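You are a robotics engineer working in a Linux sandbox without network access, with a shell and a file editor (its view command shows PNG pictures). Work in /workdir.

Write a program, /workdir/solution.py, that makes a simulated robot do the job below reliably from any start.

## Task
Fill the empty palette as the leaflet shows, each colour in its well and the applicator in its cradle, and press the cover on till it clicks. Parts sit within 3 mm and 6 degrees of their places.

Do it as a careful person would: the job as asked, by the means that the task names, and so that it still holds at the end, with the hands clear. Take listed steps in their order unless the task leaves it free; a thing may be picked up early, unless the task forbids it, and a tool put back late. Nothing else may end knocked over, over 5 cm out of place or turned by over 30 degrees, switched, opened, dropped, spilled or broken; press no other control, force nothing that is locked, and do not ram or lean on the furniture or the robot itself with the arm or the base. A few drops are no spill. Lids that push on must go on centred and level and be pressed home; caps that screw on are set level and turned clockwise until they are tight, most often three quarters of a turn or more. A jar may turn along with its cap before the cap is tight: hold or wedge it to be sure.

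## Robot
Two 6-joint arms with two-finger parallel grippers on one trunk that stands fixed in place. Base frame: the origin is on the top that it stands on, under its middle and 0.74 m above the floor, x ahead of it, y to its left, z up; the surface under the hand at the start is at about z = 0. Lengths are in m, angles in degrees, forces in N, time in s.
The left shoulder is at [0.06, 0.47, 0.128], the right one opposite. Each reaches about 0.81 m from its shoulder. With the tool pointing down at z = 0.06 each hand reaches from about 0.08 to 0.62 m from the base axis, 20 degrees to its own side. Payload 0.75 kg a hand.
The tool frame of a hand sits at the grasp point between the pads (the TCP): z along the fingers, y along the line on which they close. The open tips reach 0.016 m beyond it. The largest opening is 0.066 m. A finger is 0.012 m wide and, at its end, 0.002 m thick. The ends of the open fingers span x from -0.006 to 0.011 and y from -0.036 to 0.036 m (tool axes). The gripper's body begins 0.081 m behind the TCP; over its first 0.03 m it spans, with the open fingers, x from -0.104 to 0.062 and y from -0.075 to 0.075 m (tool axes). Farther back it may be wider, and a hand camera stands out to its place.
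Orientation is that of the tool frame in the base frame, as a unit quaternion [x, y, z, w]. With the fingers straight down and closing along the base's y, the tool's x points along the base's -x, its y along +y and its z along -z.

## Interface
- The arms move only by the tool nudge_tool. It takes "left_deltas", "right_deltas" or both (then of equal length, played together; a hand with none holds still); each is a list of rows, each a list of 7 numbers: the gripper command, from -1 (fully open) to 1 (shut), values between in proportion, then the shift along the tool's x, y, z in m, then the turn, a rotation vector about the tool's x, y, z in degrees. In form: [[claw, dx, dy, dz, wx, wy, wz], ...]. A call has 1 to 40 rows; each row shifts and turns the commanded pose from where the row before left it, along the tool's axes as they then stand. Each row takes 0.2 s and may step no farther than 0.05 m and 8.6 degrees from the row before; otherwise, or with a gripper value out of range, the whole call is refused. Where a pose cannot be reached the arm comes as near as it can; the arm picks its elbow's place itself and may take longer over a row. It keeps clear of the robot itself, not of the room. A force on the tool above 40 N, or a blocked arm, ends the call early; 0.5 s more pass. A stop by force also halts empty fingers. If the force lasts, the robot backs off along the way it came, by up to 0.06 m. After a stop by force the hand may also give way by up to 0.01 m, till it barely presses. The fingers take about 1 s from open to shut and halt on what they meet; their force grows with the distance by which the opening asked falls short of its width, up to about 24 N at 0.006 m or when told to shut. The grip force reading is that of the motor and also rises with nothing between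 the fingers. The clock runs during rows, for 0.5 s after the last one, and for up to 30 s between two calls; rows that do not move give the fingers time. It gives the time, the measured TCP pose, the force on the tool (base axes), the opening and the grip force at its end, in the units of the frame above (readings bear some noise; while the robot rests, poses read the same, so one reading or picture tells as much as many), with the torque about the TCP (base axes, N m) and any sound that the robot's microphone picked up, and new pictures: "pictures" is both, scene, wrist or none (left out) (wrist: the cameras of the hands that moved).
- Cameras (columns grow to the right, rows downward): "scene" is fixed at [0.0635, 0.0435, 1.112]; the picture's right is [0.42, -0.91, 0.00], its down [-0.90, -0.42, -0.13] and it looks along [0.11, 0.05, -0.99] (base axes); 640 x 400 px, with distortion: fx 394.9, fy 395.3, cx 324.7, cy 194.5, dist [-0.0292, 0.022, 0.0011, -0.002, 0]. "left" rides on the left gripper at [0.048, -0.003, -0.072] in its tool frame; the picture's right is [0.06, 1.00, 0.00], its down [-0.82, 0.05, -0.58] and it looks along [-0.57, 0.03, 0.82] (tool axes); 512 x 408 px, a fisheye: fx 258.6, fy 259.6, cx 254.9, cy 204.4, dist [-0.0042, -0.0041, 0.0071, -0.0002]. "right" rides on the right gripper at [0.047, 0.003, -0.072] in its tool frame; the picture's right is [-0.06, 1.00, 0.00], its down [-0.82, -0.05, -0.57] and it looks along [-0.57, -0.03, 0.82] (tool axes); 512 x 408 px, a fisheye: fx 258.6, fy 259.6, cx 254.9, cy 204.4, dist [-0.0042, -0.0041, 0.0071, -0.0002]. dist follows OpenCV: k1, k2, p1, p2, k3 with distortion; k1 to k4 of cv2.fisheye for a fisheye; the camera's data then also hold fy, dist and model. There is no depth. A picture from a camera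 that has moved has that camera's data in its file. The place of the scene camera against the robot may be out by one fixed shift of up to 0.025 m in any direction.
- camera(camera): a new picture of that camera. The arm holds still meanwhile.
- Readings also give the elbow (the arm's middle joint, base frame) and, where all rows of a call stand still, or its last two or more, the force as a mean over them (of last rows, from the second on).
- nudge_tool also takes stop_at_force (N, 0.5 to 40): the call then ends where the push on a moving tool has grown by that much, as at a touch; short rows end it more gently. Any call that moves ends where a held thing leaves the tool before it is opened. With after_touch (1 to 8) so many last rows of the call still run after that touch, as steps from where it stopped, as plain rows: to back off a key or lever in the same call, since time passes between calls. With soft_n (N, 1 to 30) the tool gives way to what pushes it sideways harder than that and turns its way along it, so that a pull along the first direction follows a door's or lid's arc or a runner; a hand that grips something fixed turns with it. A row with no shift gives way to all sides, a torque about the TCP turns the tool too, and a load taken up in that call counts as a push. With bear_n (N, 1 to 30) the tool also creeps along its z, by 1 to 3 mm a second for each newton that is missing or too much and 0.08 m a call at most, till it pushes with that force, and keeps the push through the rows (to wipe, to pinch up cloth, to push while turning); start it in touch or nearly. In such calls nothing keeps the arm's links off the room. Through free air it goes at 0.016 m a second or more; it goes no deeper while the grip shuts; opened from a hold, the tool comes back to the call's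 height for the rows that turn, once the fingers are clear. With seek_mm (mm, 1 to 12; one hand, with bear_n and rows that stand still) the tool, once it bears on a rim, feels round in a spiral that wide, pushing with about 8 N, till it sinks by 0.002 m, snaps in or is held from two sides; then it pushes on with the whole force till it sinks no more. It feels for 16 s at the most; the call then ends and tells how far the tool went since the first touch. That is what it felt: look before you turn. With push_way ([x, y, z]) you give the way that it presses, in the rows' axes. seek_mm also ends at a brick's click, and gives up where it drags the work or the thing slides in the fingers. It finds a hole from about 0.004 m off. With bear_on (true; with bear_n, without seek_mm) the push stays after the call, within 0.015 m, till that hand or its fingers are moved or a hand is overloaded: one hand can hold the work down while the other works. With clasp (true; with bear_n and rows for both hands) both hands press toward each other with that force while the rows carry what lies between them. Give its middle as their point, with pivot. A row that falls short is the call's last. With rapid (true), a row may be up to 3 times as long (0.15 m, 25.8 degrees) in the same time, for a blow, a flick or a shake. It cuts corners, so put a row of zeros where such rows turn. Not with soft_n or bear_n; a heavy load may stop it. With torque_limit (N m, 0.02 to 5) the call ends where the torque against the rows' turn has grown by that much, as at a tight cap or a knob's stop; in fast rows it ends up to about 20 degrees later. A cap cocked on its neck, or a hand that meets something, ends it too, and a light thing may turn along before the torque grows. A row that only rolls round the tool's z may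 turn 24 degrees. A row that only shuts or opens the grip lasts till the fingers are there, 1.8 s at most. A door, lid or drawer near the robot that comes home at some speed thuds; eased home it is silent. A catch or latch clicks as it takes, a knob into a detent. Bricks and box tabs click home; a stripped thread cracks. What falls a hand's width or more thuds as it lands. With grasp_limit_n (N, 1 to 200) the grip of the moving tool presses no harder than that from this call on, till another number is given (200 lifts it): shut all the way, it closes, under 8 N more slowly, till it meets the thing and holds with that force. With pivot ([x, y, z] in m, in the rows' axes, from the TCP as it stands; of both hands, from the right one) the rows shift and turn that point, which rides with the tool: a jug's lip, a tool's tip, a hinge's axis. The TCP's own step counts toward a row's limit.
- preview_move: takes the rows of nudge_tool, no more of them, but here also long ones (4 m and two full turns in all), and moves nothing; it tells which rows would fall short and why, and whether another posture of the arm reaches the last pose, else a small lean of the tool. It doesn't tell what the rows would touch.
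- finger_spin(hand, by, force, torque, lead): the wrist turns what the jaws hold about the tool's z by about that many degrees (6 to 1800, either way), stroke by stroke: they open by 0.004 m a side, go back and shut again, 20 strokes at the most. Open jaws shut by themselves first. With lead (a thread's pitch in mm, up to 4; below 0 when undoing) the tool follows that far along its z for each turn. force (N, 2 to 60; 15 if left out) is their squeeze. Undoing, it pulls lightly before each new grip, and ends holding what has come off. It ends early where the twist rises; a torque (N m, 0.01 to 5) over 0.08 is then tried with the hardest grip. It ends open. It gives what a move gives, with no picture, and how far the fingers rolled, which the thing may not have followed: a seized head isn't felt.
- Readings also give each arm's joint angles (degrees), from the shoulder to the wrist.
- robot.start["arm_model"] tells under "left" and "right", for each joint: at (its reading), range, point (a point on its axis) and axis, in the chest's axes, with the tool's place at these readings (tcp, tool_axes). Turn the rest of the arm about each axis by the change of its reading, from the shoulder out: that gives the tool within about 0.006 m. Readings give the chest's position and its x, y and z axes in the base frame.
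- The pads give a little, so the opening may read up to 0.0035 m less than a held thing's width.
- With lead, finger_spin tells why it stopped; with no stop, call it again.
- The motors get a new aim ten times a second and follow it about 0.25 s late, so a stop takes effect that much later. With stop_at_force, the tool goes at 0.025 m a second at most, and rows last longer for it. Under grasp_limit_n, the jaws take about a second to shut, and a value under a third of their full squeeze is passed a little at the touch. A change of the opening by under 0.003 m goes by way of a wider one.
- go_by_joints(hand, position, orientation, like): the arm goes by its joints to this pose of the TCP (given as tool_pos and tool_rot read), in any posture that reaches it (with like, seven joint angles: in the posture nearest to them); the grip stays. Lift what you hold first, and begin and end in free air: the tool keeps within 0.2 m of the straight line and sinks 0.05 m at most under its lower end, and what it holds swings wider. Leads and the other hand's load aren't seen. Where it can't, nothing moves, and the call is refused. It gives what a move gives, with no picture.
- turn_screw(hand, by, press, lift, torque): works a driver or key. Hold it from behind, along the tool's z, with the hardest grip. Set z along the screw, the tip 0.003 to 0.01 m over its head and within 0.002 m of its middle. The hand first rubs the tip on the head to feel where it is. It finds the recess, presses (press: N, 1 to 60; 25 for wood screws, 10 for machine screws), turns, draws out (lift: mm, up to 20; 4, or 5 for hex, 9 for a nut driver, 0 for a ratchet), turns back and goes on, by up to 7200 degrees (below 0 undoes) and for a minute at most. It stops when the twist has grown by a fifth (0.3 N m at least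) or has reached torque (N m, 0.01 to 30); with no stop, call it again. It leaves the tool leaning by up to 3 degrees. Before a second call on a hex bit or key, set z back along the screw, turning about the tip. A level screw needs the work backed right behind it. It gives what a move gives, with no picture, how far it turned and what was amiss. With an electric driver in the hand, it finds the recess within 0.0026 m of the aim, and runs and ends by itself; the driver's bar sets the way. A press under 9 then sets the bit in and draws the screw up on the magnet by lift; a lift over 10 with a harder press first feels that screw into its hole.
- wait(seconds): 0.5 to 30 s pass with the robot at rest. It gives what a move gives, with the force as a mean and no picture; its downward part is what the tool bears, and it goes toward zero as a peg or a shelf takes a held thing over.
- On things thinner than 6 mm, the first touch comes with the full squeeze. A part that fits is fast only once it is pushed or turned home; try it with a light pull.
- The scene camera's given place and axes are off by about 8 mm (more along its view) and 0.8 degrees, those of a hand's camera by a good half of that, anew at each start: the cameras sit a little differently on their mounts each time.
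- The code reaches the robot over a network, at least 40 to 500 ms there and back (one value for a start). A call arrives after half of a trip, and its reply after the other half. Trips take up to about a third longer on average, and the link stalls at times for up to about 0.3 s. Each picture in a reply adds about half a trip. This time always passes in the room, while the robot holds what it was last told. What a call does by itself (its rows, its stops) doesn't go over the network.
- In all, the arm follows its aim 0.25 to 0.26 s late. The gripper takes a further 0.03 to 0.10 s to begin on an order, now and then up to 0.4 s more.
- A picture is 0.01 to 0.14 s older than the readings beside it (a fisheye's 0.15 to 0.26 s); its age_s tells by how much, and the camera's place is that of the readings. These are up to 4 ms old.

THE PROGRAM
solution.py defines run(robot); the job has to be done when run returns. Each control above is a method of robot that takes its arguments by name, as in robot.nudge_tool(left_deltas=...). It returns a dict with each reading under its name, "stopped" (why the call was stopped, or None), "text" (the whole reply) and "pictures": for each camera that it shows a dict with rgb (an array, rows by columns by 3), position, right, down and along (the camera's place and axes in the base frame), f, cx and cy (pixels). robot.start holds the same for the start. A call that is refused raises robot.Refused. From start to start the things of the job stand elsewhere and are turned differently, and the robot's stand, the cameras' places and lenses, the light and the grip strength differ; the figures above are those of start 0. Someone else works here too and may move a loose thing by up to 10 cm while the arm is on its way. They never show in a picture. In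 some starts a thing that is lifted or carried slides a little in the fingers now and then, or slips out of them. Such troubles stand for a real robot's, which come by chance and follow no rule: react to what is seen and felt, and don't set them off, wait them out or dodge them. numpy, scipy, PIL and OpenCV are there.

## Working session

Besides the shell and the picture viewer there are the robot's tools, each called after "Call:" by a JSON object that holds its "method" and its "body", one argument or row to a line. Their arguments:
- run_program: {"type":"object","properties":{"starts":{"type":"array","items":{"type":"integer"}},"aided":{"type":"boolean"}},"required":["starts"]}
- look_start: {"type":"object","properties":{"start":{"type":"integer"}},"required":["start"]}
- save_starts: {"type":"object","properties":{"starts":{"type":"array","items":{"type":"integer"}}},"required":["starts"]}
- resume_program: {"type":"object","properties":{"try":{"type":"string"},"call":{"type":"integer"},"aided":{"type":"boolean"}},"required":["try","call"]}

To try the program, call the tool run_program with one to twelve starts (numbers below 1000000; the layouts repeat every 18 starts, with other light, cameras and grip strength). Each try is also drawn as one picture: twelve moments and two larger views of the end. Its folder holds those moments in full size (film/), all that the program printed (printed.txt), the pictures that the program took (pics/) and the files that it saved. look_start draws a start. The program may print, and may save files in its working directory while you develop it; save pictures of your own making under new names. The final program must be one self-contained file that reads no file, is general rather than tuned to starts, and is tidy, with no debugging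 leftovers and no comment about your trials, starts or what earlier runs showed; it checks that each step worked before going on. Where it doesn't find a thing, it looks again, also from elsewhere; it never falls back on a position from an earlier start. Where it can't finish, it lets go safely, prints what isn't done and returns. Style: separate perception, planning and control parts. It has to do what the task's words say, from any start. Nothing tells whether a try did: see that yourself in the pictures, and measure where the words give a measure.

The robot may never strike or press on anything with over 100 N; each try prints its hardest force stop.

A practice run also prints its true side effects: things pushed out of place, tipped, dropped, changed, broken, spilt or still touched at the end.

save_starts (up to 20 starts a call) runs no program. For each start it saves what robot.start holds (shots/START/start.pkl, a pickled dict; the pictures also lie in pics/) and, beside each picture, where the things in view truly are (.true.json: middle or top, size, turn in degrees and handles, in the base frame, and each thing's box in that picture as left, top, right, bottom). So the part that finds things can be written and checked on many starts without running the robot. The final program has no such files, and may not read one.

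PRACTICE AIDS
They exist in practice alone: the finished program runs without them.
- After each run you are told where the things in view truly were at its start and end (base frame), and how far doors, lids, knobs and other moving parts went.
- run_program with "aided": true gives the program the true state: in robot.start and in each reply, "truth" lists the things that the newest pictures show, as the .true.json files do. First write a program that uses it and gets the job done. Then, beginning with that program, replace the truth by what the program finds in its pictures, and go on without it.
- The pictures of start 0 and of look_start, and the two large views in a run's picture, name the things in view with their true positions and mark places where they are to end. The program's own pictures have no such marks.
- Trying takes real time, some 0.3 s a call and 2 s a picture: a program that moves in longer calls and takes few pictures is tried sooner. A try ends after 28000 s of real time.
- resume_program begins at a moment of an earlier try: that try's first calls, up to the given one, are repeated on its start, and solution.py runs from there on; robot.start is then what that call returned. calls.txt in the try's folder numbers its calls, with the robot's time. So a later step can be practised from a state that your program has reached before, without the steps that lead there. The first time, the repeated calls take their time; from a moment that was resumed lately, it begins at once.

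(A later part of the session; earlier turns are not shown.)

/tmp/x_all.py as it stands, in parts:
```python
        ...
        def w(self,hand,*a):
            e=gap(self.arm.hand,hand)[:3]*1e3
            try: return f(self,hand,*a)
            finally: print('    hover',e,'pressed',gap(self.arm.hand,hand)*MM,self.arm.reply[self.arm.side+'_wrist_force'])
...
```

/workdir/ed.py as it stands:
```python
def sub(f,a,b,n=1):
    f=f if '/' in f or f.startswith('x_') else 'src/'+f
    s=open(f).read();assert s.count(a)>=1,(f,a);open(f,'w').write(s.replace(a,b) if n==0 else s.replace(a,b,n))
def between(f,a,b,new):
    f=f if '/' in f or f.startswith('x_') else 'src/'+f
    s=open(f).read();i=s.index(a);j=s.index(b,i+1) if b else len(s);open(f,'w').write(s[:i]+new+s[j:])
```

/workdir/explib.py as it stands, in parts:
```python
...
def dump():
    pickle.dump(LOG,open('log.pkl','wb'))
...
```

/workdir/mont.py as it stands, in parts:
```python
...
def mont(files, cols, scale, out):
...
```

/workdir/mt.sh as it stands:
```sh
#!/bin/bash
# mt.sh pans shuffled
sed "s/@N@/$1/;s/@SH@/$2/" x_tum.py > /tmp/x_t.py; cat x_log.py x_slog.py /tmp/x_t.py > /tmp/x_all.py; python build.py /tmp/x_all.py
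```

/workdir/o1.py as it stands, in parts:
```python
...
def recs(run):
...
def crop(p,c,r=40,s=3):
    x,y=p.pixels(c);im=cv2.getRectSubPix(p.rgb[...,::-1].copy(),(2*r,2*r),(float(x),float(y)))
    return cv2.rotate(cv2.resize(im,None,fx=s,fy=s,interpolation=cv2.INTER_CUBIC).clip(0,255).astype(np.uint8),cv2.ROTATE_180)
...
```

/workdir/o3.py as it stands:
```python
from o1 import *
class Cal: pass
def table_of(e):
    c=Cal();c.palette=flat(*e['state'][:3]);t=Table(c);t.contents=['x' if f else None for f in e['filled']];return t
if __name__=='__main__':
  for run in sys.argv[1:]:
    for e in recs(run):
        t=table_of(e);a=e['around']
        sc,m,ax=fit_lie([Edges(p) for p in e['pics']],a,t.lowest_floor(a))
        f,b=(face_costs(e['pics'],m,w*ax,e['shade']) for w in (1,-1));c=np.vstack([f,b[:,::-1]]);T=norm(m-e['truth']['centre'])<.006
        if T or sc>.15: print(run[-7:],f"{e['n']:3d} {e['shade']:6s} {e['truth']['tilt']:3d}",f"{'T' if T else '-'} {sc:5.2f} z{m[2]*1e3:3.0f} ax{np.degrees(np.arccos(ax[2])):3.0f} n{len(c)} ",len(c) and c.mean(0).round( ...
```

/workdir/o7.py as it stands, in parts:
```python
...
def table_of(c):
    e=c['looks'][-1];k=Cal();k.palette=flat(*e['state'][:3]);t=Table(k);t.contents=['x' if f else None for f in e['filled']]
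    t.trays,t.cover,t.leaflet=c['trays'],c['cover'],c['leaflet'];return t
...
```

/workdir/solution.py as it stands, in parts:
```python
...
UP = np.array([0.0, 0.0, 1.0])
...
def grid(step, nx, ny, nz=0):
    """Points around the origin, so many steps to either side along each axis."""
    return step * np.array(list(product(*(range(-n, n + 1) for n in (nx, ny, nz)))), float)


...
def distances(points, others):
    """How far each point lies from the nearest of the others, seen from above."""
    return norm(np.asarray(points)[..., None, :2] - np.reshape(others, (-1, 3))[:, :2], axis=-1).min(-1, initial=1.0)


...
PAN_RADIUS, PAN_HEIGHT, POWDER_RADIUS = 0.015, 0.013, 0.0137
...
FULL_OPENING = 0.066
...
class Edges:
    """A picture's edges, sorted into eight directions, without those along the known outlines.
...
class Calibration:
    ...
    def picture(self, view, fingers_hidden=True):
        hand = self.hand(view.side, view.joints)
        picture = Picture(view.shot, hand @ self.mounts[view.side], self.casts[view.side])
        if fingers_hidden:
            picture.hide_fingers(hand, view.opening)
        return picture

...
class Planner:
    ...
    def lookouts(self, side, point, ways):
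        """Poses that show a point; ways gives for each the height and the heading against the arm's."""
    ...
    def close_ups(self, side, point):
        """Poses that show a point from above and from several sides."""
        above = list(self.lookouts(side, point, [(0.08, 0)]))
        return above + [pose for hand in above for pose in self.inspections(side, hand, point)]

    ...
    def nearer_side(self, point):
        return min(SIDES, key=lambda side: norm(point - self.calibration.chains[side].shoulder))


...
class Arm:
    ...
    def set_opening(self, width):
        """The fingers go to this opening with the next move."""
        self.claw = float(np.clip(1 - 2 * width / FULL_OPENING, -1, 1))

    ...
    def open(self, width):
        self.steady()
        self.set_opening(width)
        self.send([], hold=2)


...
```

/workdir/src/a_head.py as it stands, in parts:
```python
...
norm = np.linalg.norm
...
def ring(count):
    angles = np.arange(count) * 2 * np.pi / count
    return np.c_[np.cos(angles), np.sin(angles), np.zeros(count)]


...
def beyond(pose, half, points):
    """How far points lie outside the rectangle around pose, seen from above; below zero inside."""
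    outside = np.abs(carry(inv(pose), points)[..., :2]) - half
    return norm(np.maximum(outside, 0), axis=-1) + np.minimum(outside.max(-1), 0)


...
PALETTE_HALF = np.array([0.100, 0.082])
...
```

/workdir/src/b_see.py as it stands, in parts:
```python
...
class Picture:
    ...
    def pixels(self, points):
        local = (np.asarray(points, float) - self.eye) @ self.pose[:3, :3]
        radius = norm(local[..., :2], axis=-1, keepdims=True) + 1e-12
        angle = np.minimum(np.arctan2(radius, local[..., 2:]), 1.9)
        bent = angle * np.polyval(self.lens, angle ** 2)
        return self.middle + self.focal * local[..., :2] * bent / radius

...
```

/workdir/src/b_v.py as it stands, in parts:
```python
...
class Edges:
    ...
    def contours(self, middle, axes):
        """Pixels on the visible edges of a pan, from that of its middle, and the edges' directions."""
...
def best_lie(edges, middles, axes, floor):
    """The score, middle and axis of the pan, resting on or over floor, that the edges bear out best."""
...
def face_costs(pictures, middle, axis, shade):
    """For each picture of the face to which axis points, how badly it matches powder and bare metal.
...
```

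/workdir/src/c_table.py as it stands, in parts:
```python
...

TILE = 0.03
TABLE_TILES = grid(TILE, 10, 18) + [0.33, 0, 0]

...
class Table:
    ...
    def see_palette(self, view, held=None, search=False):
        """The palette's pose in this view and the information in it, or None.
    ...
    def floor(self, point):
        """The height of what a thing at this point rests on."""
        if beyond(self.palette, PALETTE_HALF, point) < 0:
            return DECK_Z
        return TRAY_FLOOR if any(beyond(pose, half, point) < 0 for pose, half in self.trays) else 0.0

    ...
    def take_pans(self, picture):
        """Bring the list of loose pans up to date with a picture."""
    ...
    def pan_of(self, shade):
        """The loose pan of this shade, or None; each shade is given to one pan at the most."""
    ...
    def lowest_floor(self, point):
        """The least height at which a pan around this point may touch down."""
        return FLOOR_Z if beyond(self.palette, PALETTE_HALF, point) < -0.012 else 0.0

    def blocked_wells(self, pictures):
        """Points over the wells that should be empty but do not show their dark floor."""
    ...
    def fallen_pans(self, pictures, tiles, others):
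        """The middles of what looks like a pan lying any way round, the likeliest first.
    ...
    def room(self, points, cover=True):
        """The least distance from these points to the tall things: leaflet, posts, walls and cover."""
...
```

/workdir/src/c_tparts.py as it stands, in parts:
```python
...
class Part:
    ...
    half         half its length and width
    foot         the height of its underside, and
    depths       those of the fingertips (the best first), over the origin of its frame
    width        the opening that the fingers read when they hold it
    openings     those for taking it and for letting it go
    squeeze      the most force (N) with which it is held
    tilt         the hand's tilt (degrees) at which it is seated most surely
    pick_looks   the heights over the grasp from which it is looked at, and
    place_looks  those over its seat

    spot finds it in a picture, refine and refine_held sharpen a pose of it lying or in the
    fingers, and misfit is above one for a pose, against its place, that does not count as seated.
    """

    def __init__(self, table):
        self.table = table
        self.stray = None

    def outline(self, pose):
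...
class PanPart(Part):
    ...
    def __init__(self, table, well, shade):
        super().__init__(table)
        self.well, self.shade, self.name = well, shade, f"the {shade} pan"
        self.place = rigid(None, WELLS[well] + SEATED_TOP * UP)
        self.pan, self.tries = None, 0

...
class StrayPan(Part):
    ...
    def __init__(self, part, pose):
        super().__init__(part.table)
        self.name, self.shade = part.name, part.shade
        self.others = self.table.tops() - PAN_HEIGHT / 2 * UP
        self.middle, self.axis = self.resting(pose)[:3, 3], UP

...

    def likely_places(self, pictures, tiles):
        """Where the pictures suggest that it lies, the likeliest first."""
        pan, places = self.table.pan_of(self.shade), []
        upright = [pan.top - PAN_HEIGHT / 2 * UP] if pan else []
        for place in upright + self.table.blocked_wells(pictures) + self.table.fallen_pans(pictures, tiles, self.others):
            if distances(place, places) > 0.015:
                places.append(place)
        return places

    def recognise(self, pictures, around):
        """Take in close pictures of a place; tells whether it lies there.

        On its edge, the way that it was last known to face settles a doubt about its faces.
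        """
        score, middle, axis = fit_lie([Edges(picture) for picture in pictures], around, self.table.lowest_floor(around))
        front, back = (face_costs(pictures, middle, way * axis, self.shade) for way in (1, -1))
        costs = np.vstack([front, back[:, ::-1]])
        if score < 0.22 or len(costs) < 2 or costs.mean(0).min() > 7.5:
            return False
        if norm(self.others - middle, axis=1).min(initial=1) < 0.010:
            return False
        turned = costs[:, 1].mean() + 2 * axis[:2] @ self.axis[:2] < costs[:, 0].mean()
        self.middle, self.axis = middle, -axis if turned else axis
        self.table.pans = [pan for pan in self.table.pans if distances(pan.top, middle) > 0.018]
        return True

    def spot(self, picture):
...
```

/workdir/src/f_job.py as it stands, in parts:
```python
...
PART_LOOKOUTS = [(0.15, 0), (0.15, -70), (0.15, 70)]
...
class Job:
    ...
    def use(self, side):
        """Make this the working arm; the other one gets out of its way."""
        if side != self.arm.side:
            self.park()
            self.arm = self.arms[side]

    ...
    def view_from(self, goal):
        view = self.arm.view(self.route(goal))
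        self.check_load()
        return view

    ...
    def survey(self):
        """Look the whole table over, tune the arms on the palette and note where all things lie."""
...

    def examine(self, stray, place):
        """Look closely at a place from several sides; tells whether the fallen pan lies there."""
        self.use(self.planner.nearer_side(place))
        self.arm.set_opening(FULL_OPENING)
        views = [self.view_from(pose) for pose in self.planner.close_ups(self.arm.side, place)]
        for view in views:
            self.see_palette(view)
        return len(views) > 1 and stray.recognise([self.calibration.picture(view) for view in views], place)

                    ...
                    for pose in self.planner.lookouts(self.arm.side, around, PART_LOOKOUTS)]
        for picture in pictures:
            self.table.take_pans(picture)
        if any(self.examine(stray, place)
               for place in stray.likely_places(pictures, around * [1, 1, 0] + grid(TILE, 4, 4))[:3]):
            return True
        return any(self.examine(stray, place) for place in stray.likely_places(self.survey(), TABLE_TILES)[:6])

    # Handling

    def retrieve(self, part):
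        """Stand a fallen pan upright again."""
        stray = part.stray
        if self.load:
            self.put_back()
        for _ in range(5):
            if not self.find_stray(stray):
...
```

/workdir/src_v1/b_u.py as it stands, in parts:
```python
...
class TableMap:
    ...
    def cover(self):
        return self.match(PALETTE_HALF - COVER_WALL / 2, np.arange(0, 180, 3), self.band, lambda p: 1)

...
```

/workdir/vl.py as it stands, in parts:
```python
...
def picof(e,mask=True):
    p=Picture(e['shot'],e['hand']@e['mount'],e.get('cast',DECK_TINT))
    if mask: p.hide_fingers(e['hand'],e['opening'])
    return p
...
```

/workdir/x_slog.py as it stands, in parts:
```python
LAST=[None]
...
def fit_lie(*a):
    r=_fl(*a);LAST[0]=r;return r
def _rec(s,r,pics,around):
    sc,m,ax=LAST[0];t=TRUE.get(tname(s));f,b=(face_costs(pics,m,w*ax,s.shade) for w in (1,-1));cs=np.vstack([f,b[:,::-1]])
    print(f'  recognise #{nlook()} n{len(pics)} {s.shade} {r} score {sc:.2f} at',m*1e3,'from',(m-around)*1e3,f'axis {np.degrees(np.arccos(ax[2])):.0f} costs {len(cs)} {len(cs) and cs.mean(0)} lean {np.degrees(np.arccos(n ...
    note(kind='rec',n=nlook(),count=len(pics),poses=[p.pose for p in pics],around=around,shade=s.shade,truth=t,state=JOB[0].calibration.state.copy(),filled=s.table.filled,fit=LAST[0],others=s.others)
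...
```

```bash
cd /workdir; python o3.py 025_start3 025_start8 026_start3 026_start16 026_start12 2>&1 | awk '{printf "%s | ", $0; if (NR%2==0) print ""}' | cut -c1-200 | head -60; cat > q1.py <<'E'
from o7 import *
c=[c for c in C if c['n']==131][0];t=table_of(c);m=np.array(c['t']['centre'])
print(m,t.room([m*[1,1,0]]),t.cover[:3,3],beyond(t.cover,PALETTE_HALF,m),t.floor(m))
P=[picof(e) for e in c['looks']+c['close']]
mont([crop(p,m,60,2) for p in P],7,1,'v/a.png')
E
python q1.py
```

```text
_start3  29 grey   180 T  0.27 z 18 ax  6 n4  [2.8 1.8] | _start3  57 grey   180 T  0.29 z 18 ax  4 n4  [2.9 2. ] | 
_start3  65 grey   180 -  0.23 z 24 ax 48 n0  0 | _start3  97 green   92 T  0.28 z 21 ax 87 n3  [17.7  1.5] | 
_start3 101 green   92 -  0.20 z 13 ax 63 n1  [17.3  6.5] | _start3 125 green   92 T  0.29 z 22 ax 87 n3  [18.2  1.4] | 
_start3 129 green   92 -  0.19 z 15 ax 51 n0  0 | _start3 315 yellow  30 T  0.40 z 12 ax 33 n4  [ 1.3 31.7] | 
_start3 322 yellow   0 T  0.41 z  6 ax  2 n4  [ 1.6 33.8] | _start3 369 blue    92 T  0.40 z 16 ax 95 n4  [ 1.8 16. ] | 
_start3 385 blue    92 -  0.20 z 13 ax 49 n0  0 | _start8  29 grey    36 T  0.49 z 14 ax 36 n3  [1.1 4.9] | 
_start8  35 grey    36 T  0.47 z 14 ax 36 n4  [0.9 4. ] | _start8  42 grey     0 T  0.41 z  6 ax  4 n4  [2.5 3.7] | 
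_start8  55 orange   0 -  0.50 z 14 ax  0 n4  [16.3  4.5] | _start8  62 orange   0 T  0.46 z 14 ax  7 n4  [ 1.8 30.3] | 
_start8  82 cream   92 T  0.38 z 22 ax 89 n2  [4.4 3.7] | _start8  89 cream    0 T  0.43 z  6 ax  3 n4  [1.7 9. ] | 
_start8 101 black    0 -  0.47 z 14 ax  3 n4  [10.7  4.2] | _start8 108 black    0 T  0.40 z 19 ax  7 n4  [1.3 8. ] | 
_start3  29 grey    12 T  0.43 z 17 ax  9 n4  [2.1 3.9] | _start3  46 green   92 -  0.18 z 15 ax 18 n4  [21.5  6.5] | 
_start3  53 green   92 -  0.42 z 16 ax 14 n4  [18.3  3.8] | _start3  81 green   92 -  0.40 z 16 ax 16 n4  [18.1  3.9] | 
_start3  89 green   92 -  0.17 z 12 ax 49 n1  [17.5  5.1] | _start3 120 green   92 -  0.40 z 16 ax 13 n4  [17.9  4.2] | 
_start3 123 green   92 T  0.29 z 17 ax 86 n3  [20.2  1. ] | _start3 130 yellow 180 -  0.17 z 16 ax 21 n4  [28.2  7.3] | 
_start3 137 yellow 180 T  0.37 z 13 ax  2 n4  [20.5  2.1] | _start3 144 yellow  92 T  0.39 z 16 ax 92 n3  [ 1.7 20. ] | 
_start3 151 yellow   0 T  0.42 z  6 ax  3 n4  [ 1.6 33.7] | _start3 171 blue   180 -  0.42 z 15 ax 12 n4  [13.3  2.9] | 
_start3 175 blue   180 T  0.37 z  5 ax  5 n4  [19.3  1.7] | _start3 182 blue    92 T  0.26 z 16 ax 94 n4  [ 1.5 13.5] | 
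_start3 189 blue     0 T  0.38 z  7 ax  2 n4  [ 1.3 19.8] | _start3 202 pink   158 -  0.40 z 18 ax 17 n4  [16.6  4.2] | 
_start3 209 pink   158 -  0.40 z 17 ax 15 n4  [16.9  4.2] | _start3 213 pink   158 T  0.36 z 11 ax 21 n4  [14.2  2.7] | 
_start3 220 pink    92 T  0.27 z 16 ax 90 n4  [1.6 9.3] | _start3 227 pink     0 T  0.45 z  6 ax  1 n4  [ 1.6 19.3] | 
start16  29 pink     0 -  0.35 z  7 ax  2 n4  [ 2.6 19.1] | start16  76 teal     0 T  0.34 z 11 ax  4 n4  [ 1.2 32.8] | 
start16  95 grey     0 T  0.41 z  6 ax  7 n4  [1.3 4. ] | start16 114 black   92 T  0.35 z 22 ax 92 n2  [1.6 9.6] | 
start16 121 black    0 T  0.33 z  5 ax  6 n4  [1.5 8.3] | start16 180 purple  92 -  0.23 z 13 ax 43 n0  0 | 
start16 215 purple  92 T  0.31 z 20 ax 94 n4  [ 2.6 18.9] | start16 222 purple   0 T  0.39 z  6 ax  5 n4  [ 0.9 26. ] | 
start12 136 black   92 -  0.15 z 13 ax 46 n1  [16.8  5. ] | start12 151 orange   0 -  0.17 z 18 ax 65 n0  0 | 
start12 207 red    180 T  0.32 z 18 ax  9 n4  [24.4  2.7] | start12 214 red     92 T  0.26 z 12 ax 95 n4  [ 1.6 16.1] | 
start12 221 red      0 T  0.39 z  4 ax  1 n4  [ 0.4 34.5] | Traceback (most recent call last):
  File "/workdir/q1.py", line 3, in <module>
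    print(m,t.room([m*[1,1,0]]),t.cover[:3,3],beyond(t.cover,PALETTE_HALF,m),t.floor(m))
                                ~~~~~~~^^^^^^
TypeError: 'NoneType' object is not subscriptable
```

View /workdir/v/a.png

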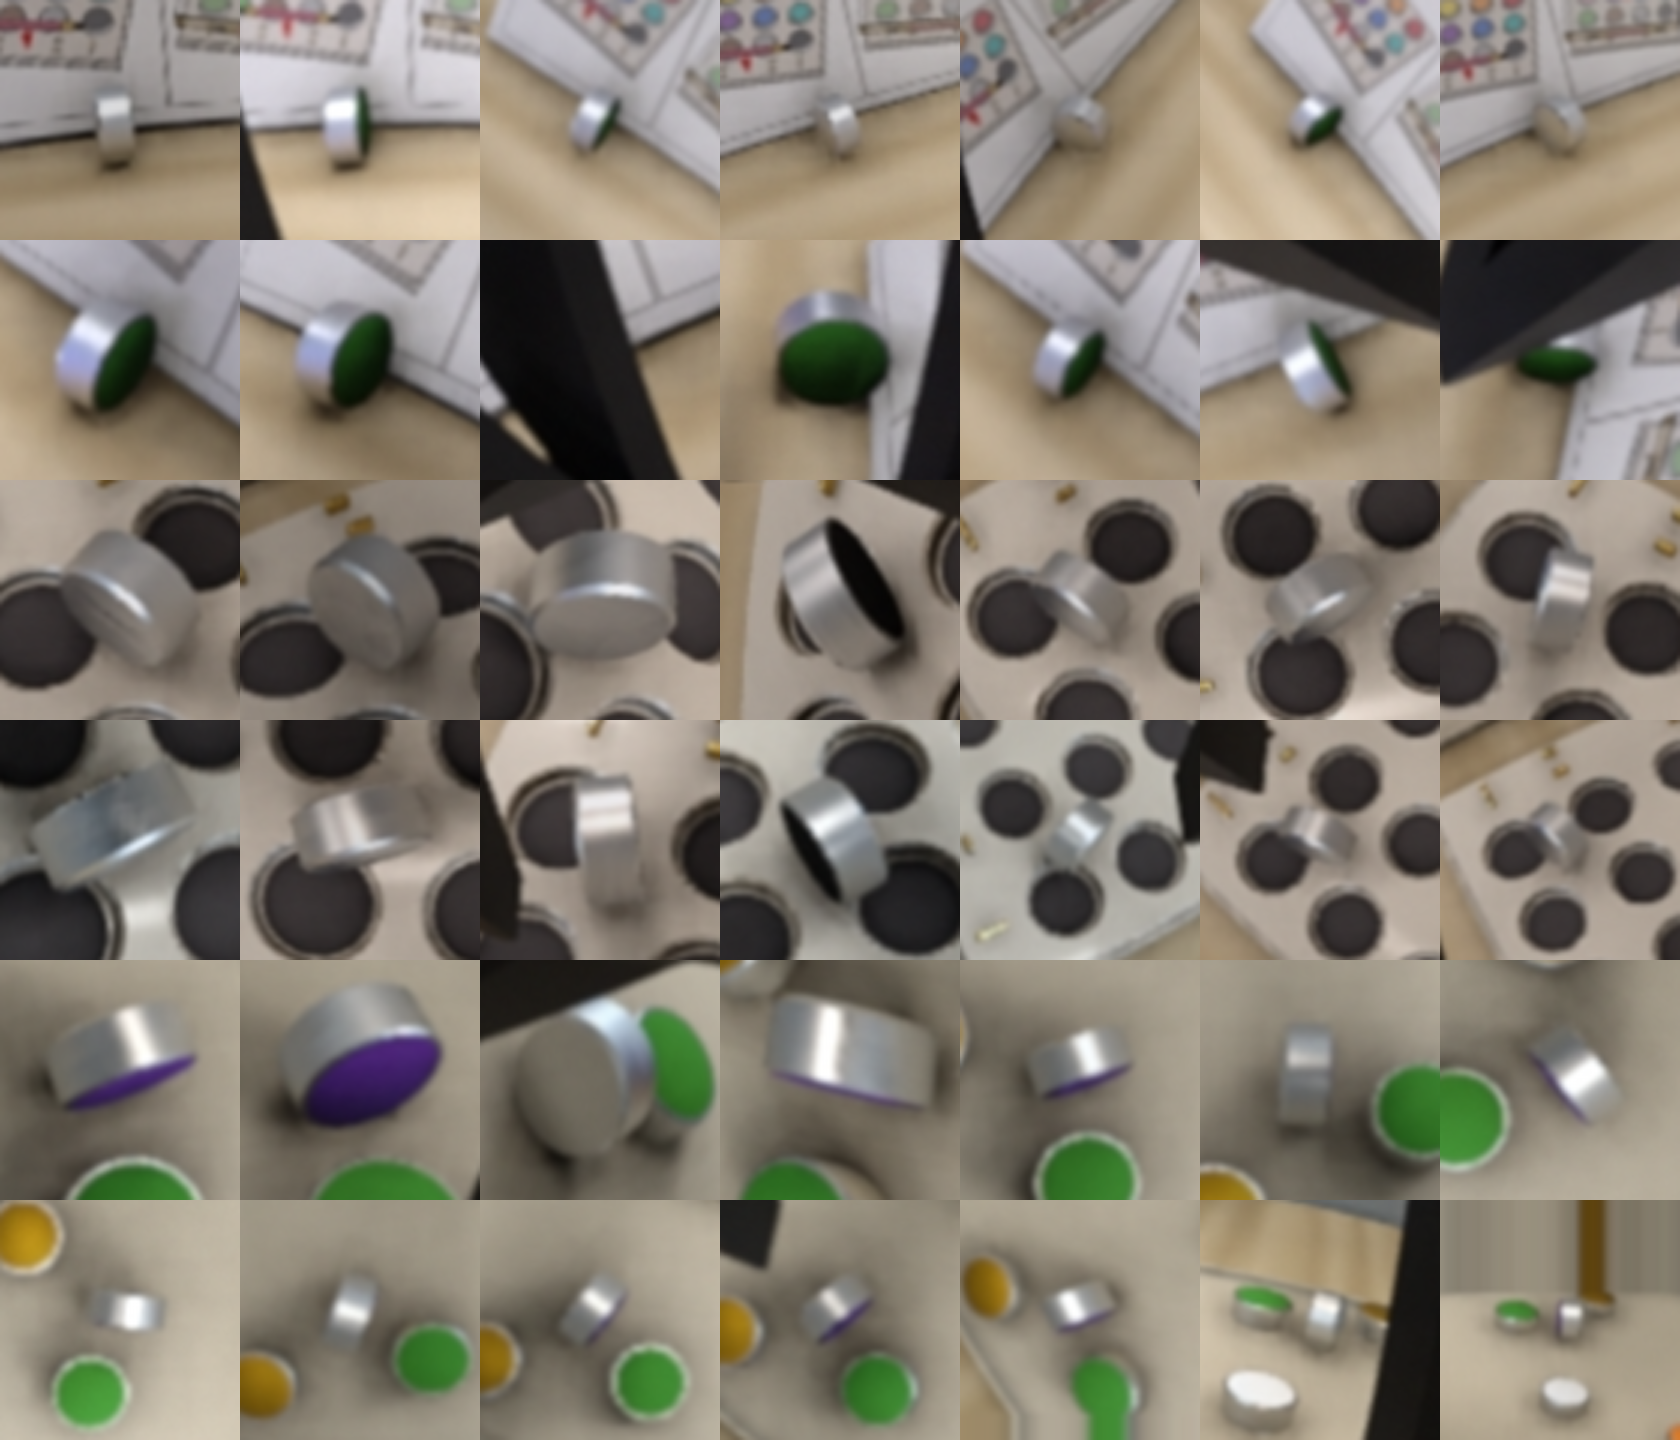

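```bash
cd /workdir; cat > /tmp/e.py <<'E'
from ed import *
between('f_job.py','    def examine(self','    # Handling','''    def close_ups(self, place):
        """Pictures of a place from close by and from several sides."""
        self.use(self.planner.nearer_side(place))
        self.arm.set_opening(FULL_OPENING)
        views = [self.view_from(pose) for pose in self.planner.close_ups(self.arm.side, place)]
        for view in views:
            self.see_palette(view)
        return [self.calibration.picture(view) for view in views]

    def examine(self, stray, places):
        """Look closely at one place after the other; tells whether the fallen pan is at one of them."""
        for place in places:
            stray.searched.append(place)
            if stray.recognise(self.close_ups(place), place):
                return True
        return False

    def find_stray(self, stray):
        """Find a fallen pan where it fell, else nearby, else anywhere; tells whether that worked."""
        around = stray.middle
        pictures = self.close_ups(around)
        if stray.recognise(pictures, around):
            return True
        for pose in self.planner.lookouts(self.arm.side, around, PART_LOOKOUTS):
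            pictures.append(self.calibration.picture(self.view_from(pose)))
            self.table.take_pans(pictures[-1])
        return (self.examine(stray, stray.likely_places(pictures, around * [1, 1, 0] + grid(TILE, 4, 4))[:3])
                or self.examine(stray, stray.likely_places(self.survey(), TABLE_TILES)[:5]))

''')
sub('c_tparts.py','self.pan, self.tries = None, 0','self.pan, self.tries, self.searched = None, 0, []')
sub('c_tparts.py','self.name, self.shade = part.name, part.shade','self.name, self.shade, self.searched = part.name, part.shade, part.searched')
between('c_tparts.py','    def likely_places(','    def recognise(','''    def likely_places(self, pictures, tiles):
        """Where the pictures suggest that it lies, the likeliest first; places searched in vain lose rank."""
        pan, places = self.table.pan_of(self.shade), []
        upright = [pan.top - PAN_HEIGHT / 2 * UP] if pan else []
        fallen = self.table.fallen_pans(pictures, tiles, self.others)
        for place in upright + self.table.blocked_wells(pictures) + fallen:
            if distances(place, places) > 0.015:
                places.append(place)
        ranks = [rank + 8 * sum(distances(other, place) < 0.015 for other in self.searched)
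                 for rank, place in enumerate(places)]
        return [places[index] for index in np.argsort(ranks)]

''')
sub('c_tparts.py','''        score, middle, axis = fit_lie([Edges(picture) for picture in pictures], around, self.table.lowest_floor(around))
''','''        if len(pictures) < 2:
            return False
        edges = [Edges(picture) for picture in pictures]
        score, middle, axis = fit_lie(edges, around, self.table.lowest_floor(around))
''')
sub('c_tparts.py','''        self.table.pans = [pan for pan in self.table.pans if distances(pan.top, middle) > 0.018]
''','''        self.table.pans = [pan for pan in self.table.pans if distances(pan.top, middle) > 0.018]
        self.searched.clear()
''')
sub('c_tparts.py','''    spot finds it in a picture,''','''    stray        stands in for it while it has fallen over

    spot finds it in a picture,''')
sub('c_tparts.py','''    place_looks  those over its seat

''','''    place_looks  those over its seat
''')
sub('c_table.py','''TILE = 0.03
''','''# The table is searched for a fallen pan in squares of this size.
TILE = 0.03
''')
sub('x_slog.py',"sc,m,ax=LAST[0];t=","if len(pics)<2: print('  recognise: few pictures');return\n    sc,m,ax=LAST[0];t=")
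E
python /tmp/e.py; python build.py; awk 'length>120{print FILENAME": "FNR": "length}' solution.py; python -m pyflakes solution.py 2>&1 | head; wc solution.py; ./mt.sh 5 1; python -c "import ast;ast.parse(open('solution.py').read())"
```

```text
python3.13: No module named pyflakes
  2433  13417 114739 solution.py
```

Call:
{"method": "run_program", "body": {
  "starts": [12,7],
  "aided": true
}}

```text
start 12: the program ran to its end; ended at 1690 s after 429 calls; force stops 0; side effects: none; picture: runs/027_start12/film.png
truly, at the start (base frame, m): empty palette middle [0.384, -0.049, 0.009], turned 178.0 degrees; cream eyeshadow pan middle [0.481, 0.329, 0.007], turned 176.0 degrees; yellow eyeshadow pan middle [0.587, 0.204, 0.007], turned 179.0 degrees; orange eyeshadow pan middle [0.322, 0.278, 0.011], turned -53.0 degrees; red eyeshadow pan middle [0.245, 0.166, 0.011], turned 67.0 degrees; pink eyeshadow pan middle [0.227, 0.042, 0.007], turned -27.0 degrees; purple eyeshadow pan middle [0.411, 0.154, 0.011], turned -63.0 degrees; blue eyeshadow pan middle [0.399, 0.365, 0.007], turned 35.0 degrees; teal eyeshadow pan middle [0.263, 0.221, 0.011], turned 27.0 degrees; green eyeshadow pan middle [0.264, 0.356, 0.007], turned -68.0 degrees; brown eyeshadow pan middle [0.172, 0.143, 0.007], turned 137.0 degrees; grey eyeshadow pan middle [0.079, 0.22, 0.007], turned 60.0 degrees; black eyeshadow pan middle [0.066, 0.143, 0.007], turned -55.0 degrees; double-ended applicator middle [0.195, -0.109, 0.005], turned 48.0 degrees; clear palette cover middle [0.362, -0.345, 0.024], turned -83.0 degrees; white eyeshadow pan middle [0.317, 0.164, 0.011], turned 90.0 degrees
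truly, at the end (base frame, m): empty palette middle [0.384, -0.049, 0.009], turned 178.0 degrees; cream eyeshadow pan middle [0.481, 0.329, 0.007], turned 176.0 degrees; yellow eyeshadow pan middle [0.406, -0.102, 0.014], turned 90.0 degrees; orange eyeshadow pan middle [0.36, -0.101, 0.014], turned -41.0 degrees; red eyeshadow pan middle [0.214, -0.019, 0.015], turned 86.0 degrees; pink eyeshadow pan middle [0.227, 0.042, 0.007], turned -27.0 degrees; purple eyeshadow pan middle [0.411, 0.154, 0.011], turned -63.0 degrees; blue eyeshadow pan middle [0.399, 0.365, 0.007], turned 35.0 degrees; teal eyeshadow pan middle [0.314, -0.058, 0.014], turned 83.0 degrees; green eyeshadow pan middle [0.264, 0.356, 0.007], turned -68.0 degrees; brown eyeshadow pan middle [0.169, 0.144, 0.007], turned 136.0 degrees; grey eyeshadow pan middle [0.079, 0.22, 0.007], turned 60.0 degrees; black eyeshadow pan middle [0.316, -0.015, 0.014], turned 166.0 degrees; double-ended applicator middle [0.195, -0.109, 0.005], turned 48.0 degrees; clear palette cover middle [0.362, -0.345, 0.024], turned -83.0 degrees; palette cover tray middle [0.334, -0.349, 0.005], turned -83.0 degrees
                                                                                                                                                                                                                                                                                                                                                                                                                                                                                                                                                                                                                                                                                                                                                                                                                                                                                                                                                                                                                                                                                                                                                                                                                                                                   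                                                                                                                                                                                                                                                                                                                                                                                                                                                                                                                                                                                                     
SETBACKS
  DROPPED the black pan ([0.339, -0.056, 0.027], 92)
  114s #18 the black pan is not in the fingers
  DROPPED the orange pan ([0.341, 0.208, 0.011], 180)
  261s #37 the orange pan is not in the fingers
  DROPPED the teal pan ([0.411, -0.021, 0.022], 92)
  515s #71 the teal pan is not in the fingers
  DROPPED the yellow pan ([0.587, 0.285, 0.007], 0)
  678s #90 the yellow pan is not in the fingers
  DROPPED the red pan ([0.203, 0.155, 0.007], 180)
  854s #112 the red pan is not in the fingers
  1297s #185 the red pan is not found
  1364s #201 the red pan is not found
  1686s #253 the red pan is not where it was
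  FAILED the red pan
END t 1690.3 cpu 420.284476417 looks 253 sends 426

start 7: the program ran to its end; ended at 802 s after 257 calls; force stops 0; side effects: none; picture: runs/027_start7/film.png
truly, at the start (base frame, m): empty palette middle [0.345, -0.068, 0.009], turned -90.0 degrees; cream eyeshadow pan middle [0.206, 0.364, 0.007], turned 112.0 degrees; yellow eyeshadow pan middle [0.261, 0.418, 0.007], turned 18.0 degrees; orange eyeshadow pan middle [0.351, 0.339, 0.007], turned -113.0 degrees; red eyeshadow pan middle [0.04, 0.149, 0.007], turned -48.0 degrees; pink eyeshadow pan middle [0.168, 0.156, 0.007], turned 69.0 degrees; purple eyeshadow pan middle [0.443, 0.173, 0.011], turned 115.0 degrees; blue eyeshadow pan middle [0.388, 0.396, 0.007], turned 83.0 degrees; teal eyeshadow pan middle [0.381, 0.09, 0.011], turned -136.0 degrees; green eyeshadow pan middle [0.099, 0.209, 0.007], turned -111.0 degrees; brown eyeshadow pan middle [0.613, 0.189, 0.007], turned -121.0 degrees; grey eyeshadow pan middle [0.615, 0.259, 0.007], turned -48.0 degrees; black eyeshadow pan middle [0.241, 0.174, 0.011], turned -16.0 degrees; double-ended applicator middle [0.138, -0.16, 0.005], turned -54.0 degrees; clear palette cover middle [0.366, -0.365, 0.024], turned -83.0 degrees; gold eyeshadow pan middle [0.376, 0.283, 0.011], turned 90.0 degrees
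truly, at the end (base frame, m): empty palette middle [0.343, -0.07, 0.009], turned -91.0 degrees; cream eyeshadow pan middle [0.206, 0.364, 0.007], turned 112.0 degrees; yellow eyeshadow pan middle [0.261, 0.418, 0.007], turned 18.0 degrees; orange eyeshadow pan middle [0.351, 0.339, 0.007], turned -113.0 degrees; red eyeshadow pan middle [0.395, -0.14, 0.014], turned -119.0 degrees; pink eyeshadow pan middle [0.354, -0.002, 0.014], turned 119.0 degrees; purple eyeshadow pan middle [0.443, 0.173, 0.011], turned 115.0 degrees; blue eyeshadow pan middle [0.354, -0.093, 0.014], turned 37.0 degrees; teal eyeshadow pan middle [0.381, 0.09, 0.011], turned -136.0 degrees; green eyeshadow pan middle [0.313, -0.001, 0.014], turned -60.0 degrees; brown eyeshadow pan middle [0.313, -0.047, 0.014], turned -163.0 degrees; grey eyeshadow pan middle [0.615, 0.259, 0.007], turned -48.0 degrees; black eyeshadow pan middle [0.241, 0.174, 0.011], turned -16.0 degrees; double-ended applicator middle [0.138, -0.16, 0.005], turned -54.0 degrees; clear palette cover middle [0.366, -0.365, 0.024], turned -83.0 degrees; palette cover tray middle [0.338, -0.368, 0.005], turned -83.0 degrees
                                                                                                                                                                                                                                                                                                                                                                                                                                                                                                                                                                                                                                                                                                                                                                                                                                                                                                                                                                                                                                                                                                                                                                                                                                                             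                                                                                                                                                                                                                                                                                                                                                                                                                                                                                                                                                                                                                                                                                                                            
SETBACKS
  DROPPED the blue pan ([0.328, 0.051, 0.007], 0)
  108s #18 the blue pan is not in the fingers
  216s #36 the blue pan does not sit in its place
  222s #37 the blue pan is not where it was
  DROPPED the pink pan ([0.355, -0.045, 0.014], 0)
  360s #56 the pink pan is not in the fingers
  DROPPED the red pan ([0.355, -0.138, 0.014], 0)
  483s #75 the red pan is not in the fingers
  DROPPED the green pan ([0.197, -0.004, 0.007], 0)
  610s #94 the green pan is not in the fingers
  715s #111 the brown pan is not where it was
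END t 801.5 cpu 123.656703886 looks 119 sends 257
```

```bash
cd /workdir; grep -n "recognise\|righting\|likely\|stray\|DROPPED\|Setback" runs/027_start12/printed.txt | sed -n '/DROPPED the red/,$p' | cut -c1-260
```

```text
125:DROPPED the red pan at [222.8 111.6  83.5] ([0.203, 0.155, 0.007], 180)
126:Setback: the red pan is not in the fingers
128:  recognise #116 n4 red False score 0.03 at [222.  103.3  18. ] from [-2.5  7.   7. ] axis 86 costs 1 [14.8  2.3] lean 0 TRUE (array([ 19. , -51.7,  11. ]), 180)
129:  likely 9 rank [1] [[456, -60, 18], [207, 157, 6], [215, 232, 20], [287, 82, 19], [317, 82, 14], [292, -38, 23]]
130:  recognise #123 n4 red False score 0.20 at [454.1 -60.8  16. ] from [-1.5 -1.  -2. ] axis 22 costs 4 [25.   9.8] lean 0 TRUE (array([ 251.1, -215.8,    9. ]), 180)
135:  recognise #127 n4 red True score 0.36 at [206.4 156.3   5.5] from [-0.5 -0.5 -0.5] axis 5 costs 4 [27.2  2.3] lean 175 TRUE (array([ 3.4,  1.3, -1.5]), 180)
136:  righting left tilt -30 -> 50 lean 175 -> 101 d-3.5 c13.7 spot [219.2 -20.   16. ]
137:    stray refine 0.32 [-0.7  0.   0. ]
138:    stray refine 0.40 [1.4 0.  0. ]
144:  recognise #134 n4 red False score 0.22 at [217.4 -17.6  13. ] from [-2.   1.5  2. ] axis 91 costs 2 [ 0.9 20.6] lean 101 TRUE (array([ 3.4,  1.4, -2. ]), 92)
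145:  likely 10 rank [0] [[218, -18, 13], [286, -107, 16], [206, -97, 20], [280, -56, 16], [183, -122, 24], [294, -71, 16]]
149:  recognise #141 n4 red False score 0.21 at [218.  -17.1  13. ] from [0.5 0.5 0. ] axis 91 costs 2 [ 1.1 20.6] lean 101 TRUE (array([ 4. ,  1.9, -2. ]), 92)
153:  recognise #145 n4 red False score 0.11 at [ 301.  -109.8   19. ] from [15.5 -2.5  2.5] axis 58 costs 2 [28.3 13.2] lean 101 TRUE (array([ 87. , -90.8,   4. ]), 92)
155:  recognise #149 n4 red False score 0.01 at [219.4 -90.4  14.5] from [13.   7.  -5.5] axis 76 costs 2 [10.  6.] lean 101 TRUE (array([  5.4, -71.4,  -0.5]), 92)
160:  likely 102 rank [7] [[289, -245, 26], [506, -141, 12], [473, 193, 22], [472, -112, 14], [499, -126, 22], [410, -226, 24]]
163:  recognise #169 n4 red False score 0.10 at [ 298.  -245.3   14.5] from [  9.   -0.5 -12. ] axis 74 costs 2 [16.4  3.6] lean 101 TRUE (array([  84. , -226.3,   -0.5]), 92)
164:  recognise #173 n4 red False score 0.16 at [ 507.  -125.8   15. ] from [ 1.5 15.5  2.5] axis 46 costs 0 0 lean 101 TRUE (array([ 293. , -106.8,    0. ]), 92)
168:  recognise #177 n4 red False score 0.03 at [477.2 208.2  15. ] from [ 4.  15.  -6.5] axis 69 costs 2 [11.9 10.4] lean 101 TRUE (array([263.2, 227.2,   0. ]), 92)
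169:  recognise #181 n4 red False score 0.10 at [484.  -94.8  21. ] from [11.5 17.   7.5] axis 62 costs 1 [16.2  2.8] lean 101 TRUE (array([270. , -75.8,   6. ]), 92)
171:  recognise #185 n4 red False score 0.11 at [ 508.8 -133.5   12.5] from [10.  -7.  -9.5] axis 49 costs 1 [15.5  6.7] lean 101 TRUE (array([ 294.8, -114.5,   -2.5]), 92)
172:Setback: the red pan is not found
177:Setback: the red pan is not found
181:  recognise #205 n4 red False score -0.10 at [240.  172.3  15. ] from [-7.  4.  0.] axis 48 costs 3 [20.1  1.5] lean 0 TRUE (array([ 26. , 191.3,   0. ]), 92)
182:  likely 12 rank [] [[237, 302, 11], [318, 41, 15], [229, 111, 16], [367, 307, 16], [355, 41, 16], [229, 244, 14]]
187:  recognise #212 n4 red False score -0.02 at [238.5 300.8   3.5] from [ 1.  -1.  -7.5] axis 0 costs 4 [26.   4.4] lean 0 TRUE (array([ 24.5, 319.8, -11.5]), 92)
188:  recognise #216 n4 red False score 0.05 at [331.1  45.6  23.5] from [13.   4.5  8.5] axis 60 costs 1 [15.8  3.4] lean 0 TRUE (array([117.1,  64.6,   8.5]), 92)
190:  recognise #220 n4 red False score 0.03 at [223.3 116.9  26. ] from [-5.5  5.5 10.5] axis 87 costs 1 [15.3  2.8] lean 0 TRUE (array([  9.3, 135.9,  11. ]), 92)
194:  likely 101 rank [3] [[443, 77, 14], [476, 13, 12], [411, -231, 18], [217, -19, 12], [124, -366, 14], [473, -112, 13]]
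196:  recognise #240 n4 red False score 0.05 at [438.8  70.2  24. ] from [-4.5 -7.  10.5] axis 69 costs 3 [6.6 9.7] lean 0 TRUE (array([224.8,  89.2,   9. ]), 92)
197:  recognise #244 n4 red False score 0.06 at [469.5  14.3  19. ] from [-6.   1.5  7. ] axis 43 costs 2 [22.3  2.4] lean 0 TRUE (array([255.5,  33.3,   4. ]), 92)
201:  recognise #248 n4 red False score 0.12 at [ 414.8 -228.5   13. ] from [ 3.5  3.  -4.5] axis 79 costs 2 [9.3 9.6] lean 0 TRUE (array([ 200.8, -209.5,   -2. ]), 92)
205:  recognise #252 n4 red True score 0.23 at [219.2 -18.   12.5] from [2.5 1.  0. ] axis 88 costs 2 [ 1.2 20.6] lean 88 TRUE (array([ 5.2,  1. , -2.5]), 92)
206:  righting right tilt -30 -> 30 lean 88 -> 28 d-8.0 c1.6 spot [140.   15.4  12.8]
207:    stray refine 0.08 [-1.4 -1.4  0. ]
208:Setback: the red pan is not where it was
212:  DROPPED the black pan ([0.339, -0.056, 0.027], 92)
214:  DROPPED the orange pan ([0.341, 0.208, 0.011], 180)
216:  DROPPED the teal pan ([0.411, -0.021, 0.022], 92)
218:  DROPPED the yellow pan ([0.587, 0.285, 0.007], 0)
220:  DROPPED the red pan ([0.203, 0.155, 0.007], 180)
```

```bash
cd /workdir; cat > q1.py <<'E'
from o3 import *
R=recs('027_start12');ims=[]
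for e in R:
    if e['n'] in(134,141,252):
        sc,m,ax=e['fit']
        for p in e['pics']:
            im=crop(p,m,40,3);ims.append(im)
        for p in e['pics']:
            E=Edges(p);off,w=E.contours(m,ax[None]);im=crop(p,m,40,3).copy()
            for o,k in zip(off[0],w[0]):
                x,y=(p.pixels(m)+o).round().astype(int);v=E.maps[k,np.clip(y,0,407),np.clip(x,0,511)]
                cv2.circle(im,(int(120-3*o[0]),int(120-3*o[1])),2,(0,255,0) if v>.2 else (0,255,255) if v>=0 else (0,0,255),-1)
            ims.append(im)
mont(ims,8,.8,'v/a.png')
E
python q1.py; cat > o12.py <<'E'
from o3 import *
out=[]
for run in sys.argv[1:]:
    for e in recs(run):
        if len(e['pics'])<2: continue
        t=table_of(e);a=e['around'];E=[Edges(p) for p in e['pics']];fl=t.lowest_floor(a)
        sc,m,ax=fit_lie(E,a,fl)
        if norm(e['others']-m,axis=1).min(initial=1)<.01: continue
        b=best_lie(E,m+.012*ring(32),ax[None],fl)[0]
        f,bk=(face_costs(e['pics'],m,w*ax,e['shade']) for w in (1,-1));c=np.vstack([f,bk[:,::-1]]);T=norm(m-e['truth']['centre'])<.008
        out.append((T,sc-.7*max(b,0),sc,b,len(c),c.mean(0).round(1) if len(c) else None,run,e['n'],e['shade'],e['truth']['tilt']))
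out.sort(key=lambda o:-o[1])
pickle.dump(out,open('acc.pkl','wb'))
T=[o for o in out if o[0]];F=[o for o in out if not o[0]]
print(len(T),len(F))
for o in T[-8:]+F[:12]: print(o[0],' '.join(f'{x:.2f}' for x in o[1:4]),*o[4:])
E
python o12.py 025_start3 025_start8 026_start3 026_start16 026_start12 027_start12 027_start7
```

```text
53 100
True 0.27 0.27 -0.04 4 [2.  9.2] 027_start12 22 black 92
True 0.27 0.27 -0.14 4 [2.8 1.8] 025_start3 29 grey 180
True 0.27 0.27 -0.09 4 [1.6 9.3] 026_start3 220 pink 92
True 0.26 0.26 -0.06 4 [ 1.5 13.5] 026_start3 182 blue 92
True 0.26 0.26 -0.08 4 [ 1.6 16.1] 026_start12 214 red 92
True 0.23 0.23 -0.11 2 [ 1.2 20.6] 027_start12 252 red 92
True 0.22 0.22 -0.11 2 [ 0.9 20.6] 027_start12 134 red 92
True 0.21 0.21 -0.10 2 [ 1.1 20.6] 027_start12 141 red 92
False 0.50 0.50 -0.14 4 [16.3  4.5] 025_start8 55 orange 0
False 0.47 0.47 -0.11 4 [10.7  4.2] 025_start8 101 black 0
False 0.20 0.20 -0.12 4 [25.   9.8] 027_start12 123 red 180
False 0.18 0.18 -0.11 4 [21.5  6.5] 026_start3 46 green 92
False 0.17 0.17 -0.14 4 [28.2  7.3] 026_start3 130 yellow 180
False 0.16 0.16 -0.14 4 [24.1  8.8] 027_start7 79 red 0
False 0.13 0.13 -0.08 4 [14.4  7.9] 026_start12 29 black 92
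False 0.13 0.13 -0.00 1 [26.9 21.6] 025_start3 61 grey 180
False 0.12 0.12 -0.11 2 [14.2 10.5] 026_start12 187 red 180
False 0.12 0.12 -0.16 4 [21.5  7.4] 025_start3 90 green 92
False 0.12 0.12 -0.12 4 [20.3 10.5] 025_start3 22 grey 180
False 0.12 0.12 -0.14 4 [28.5 11.3] 026_start16 52 teal 0
```

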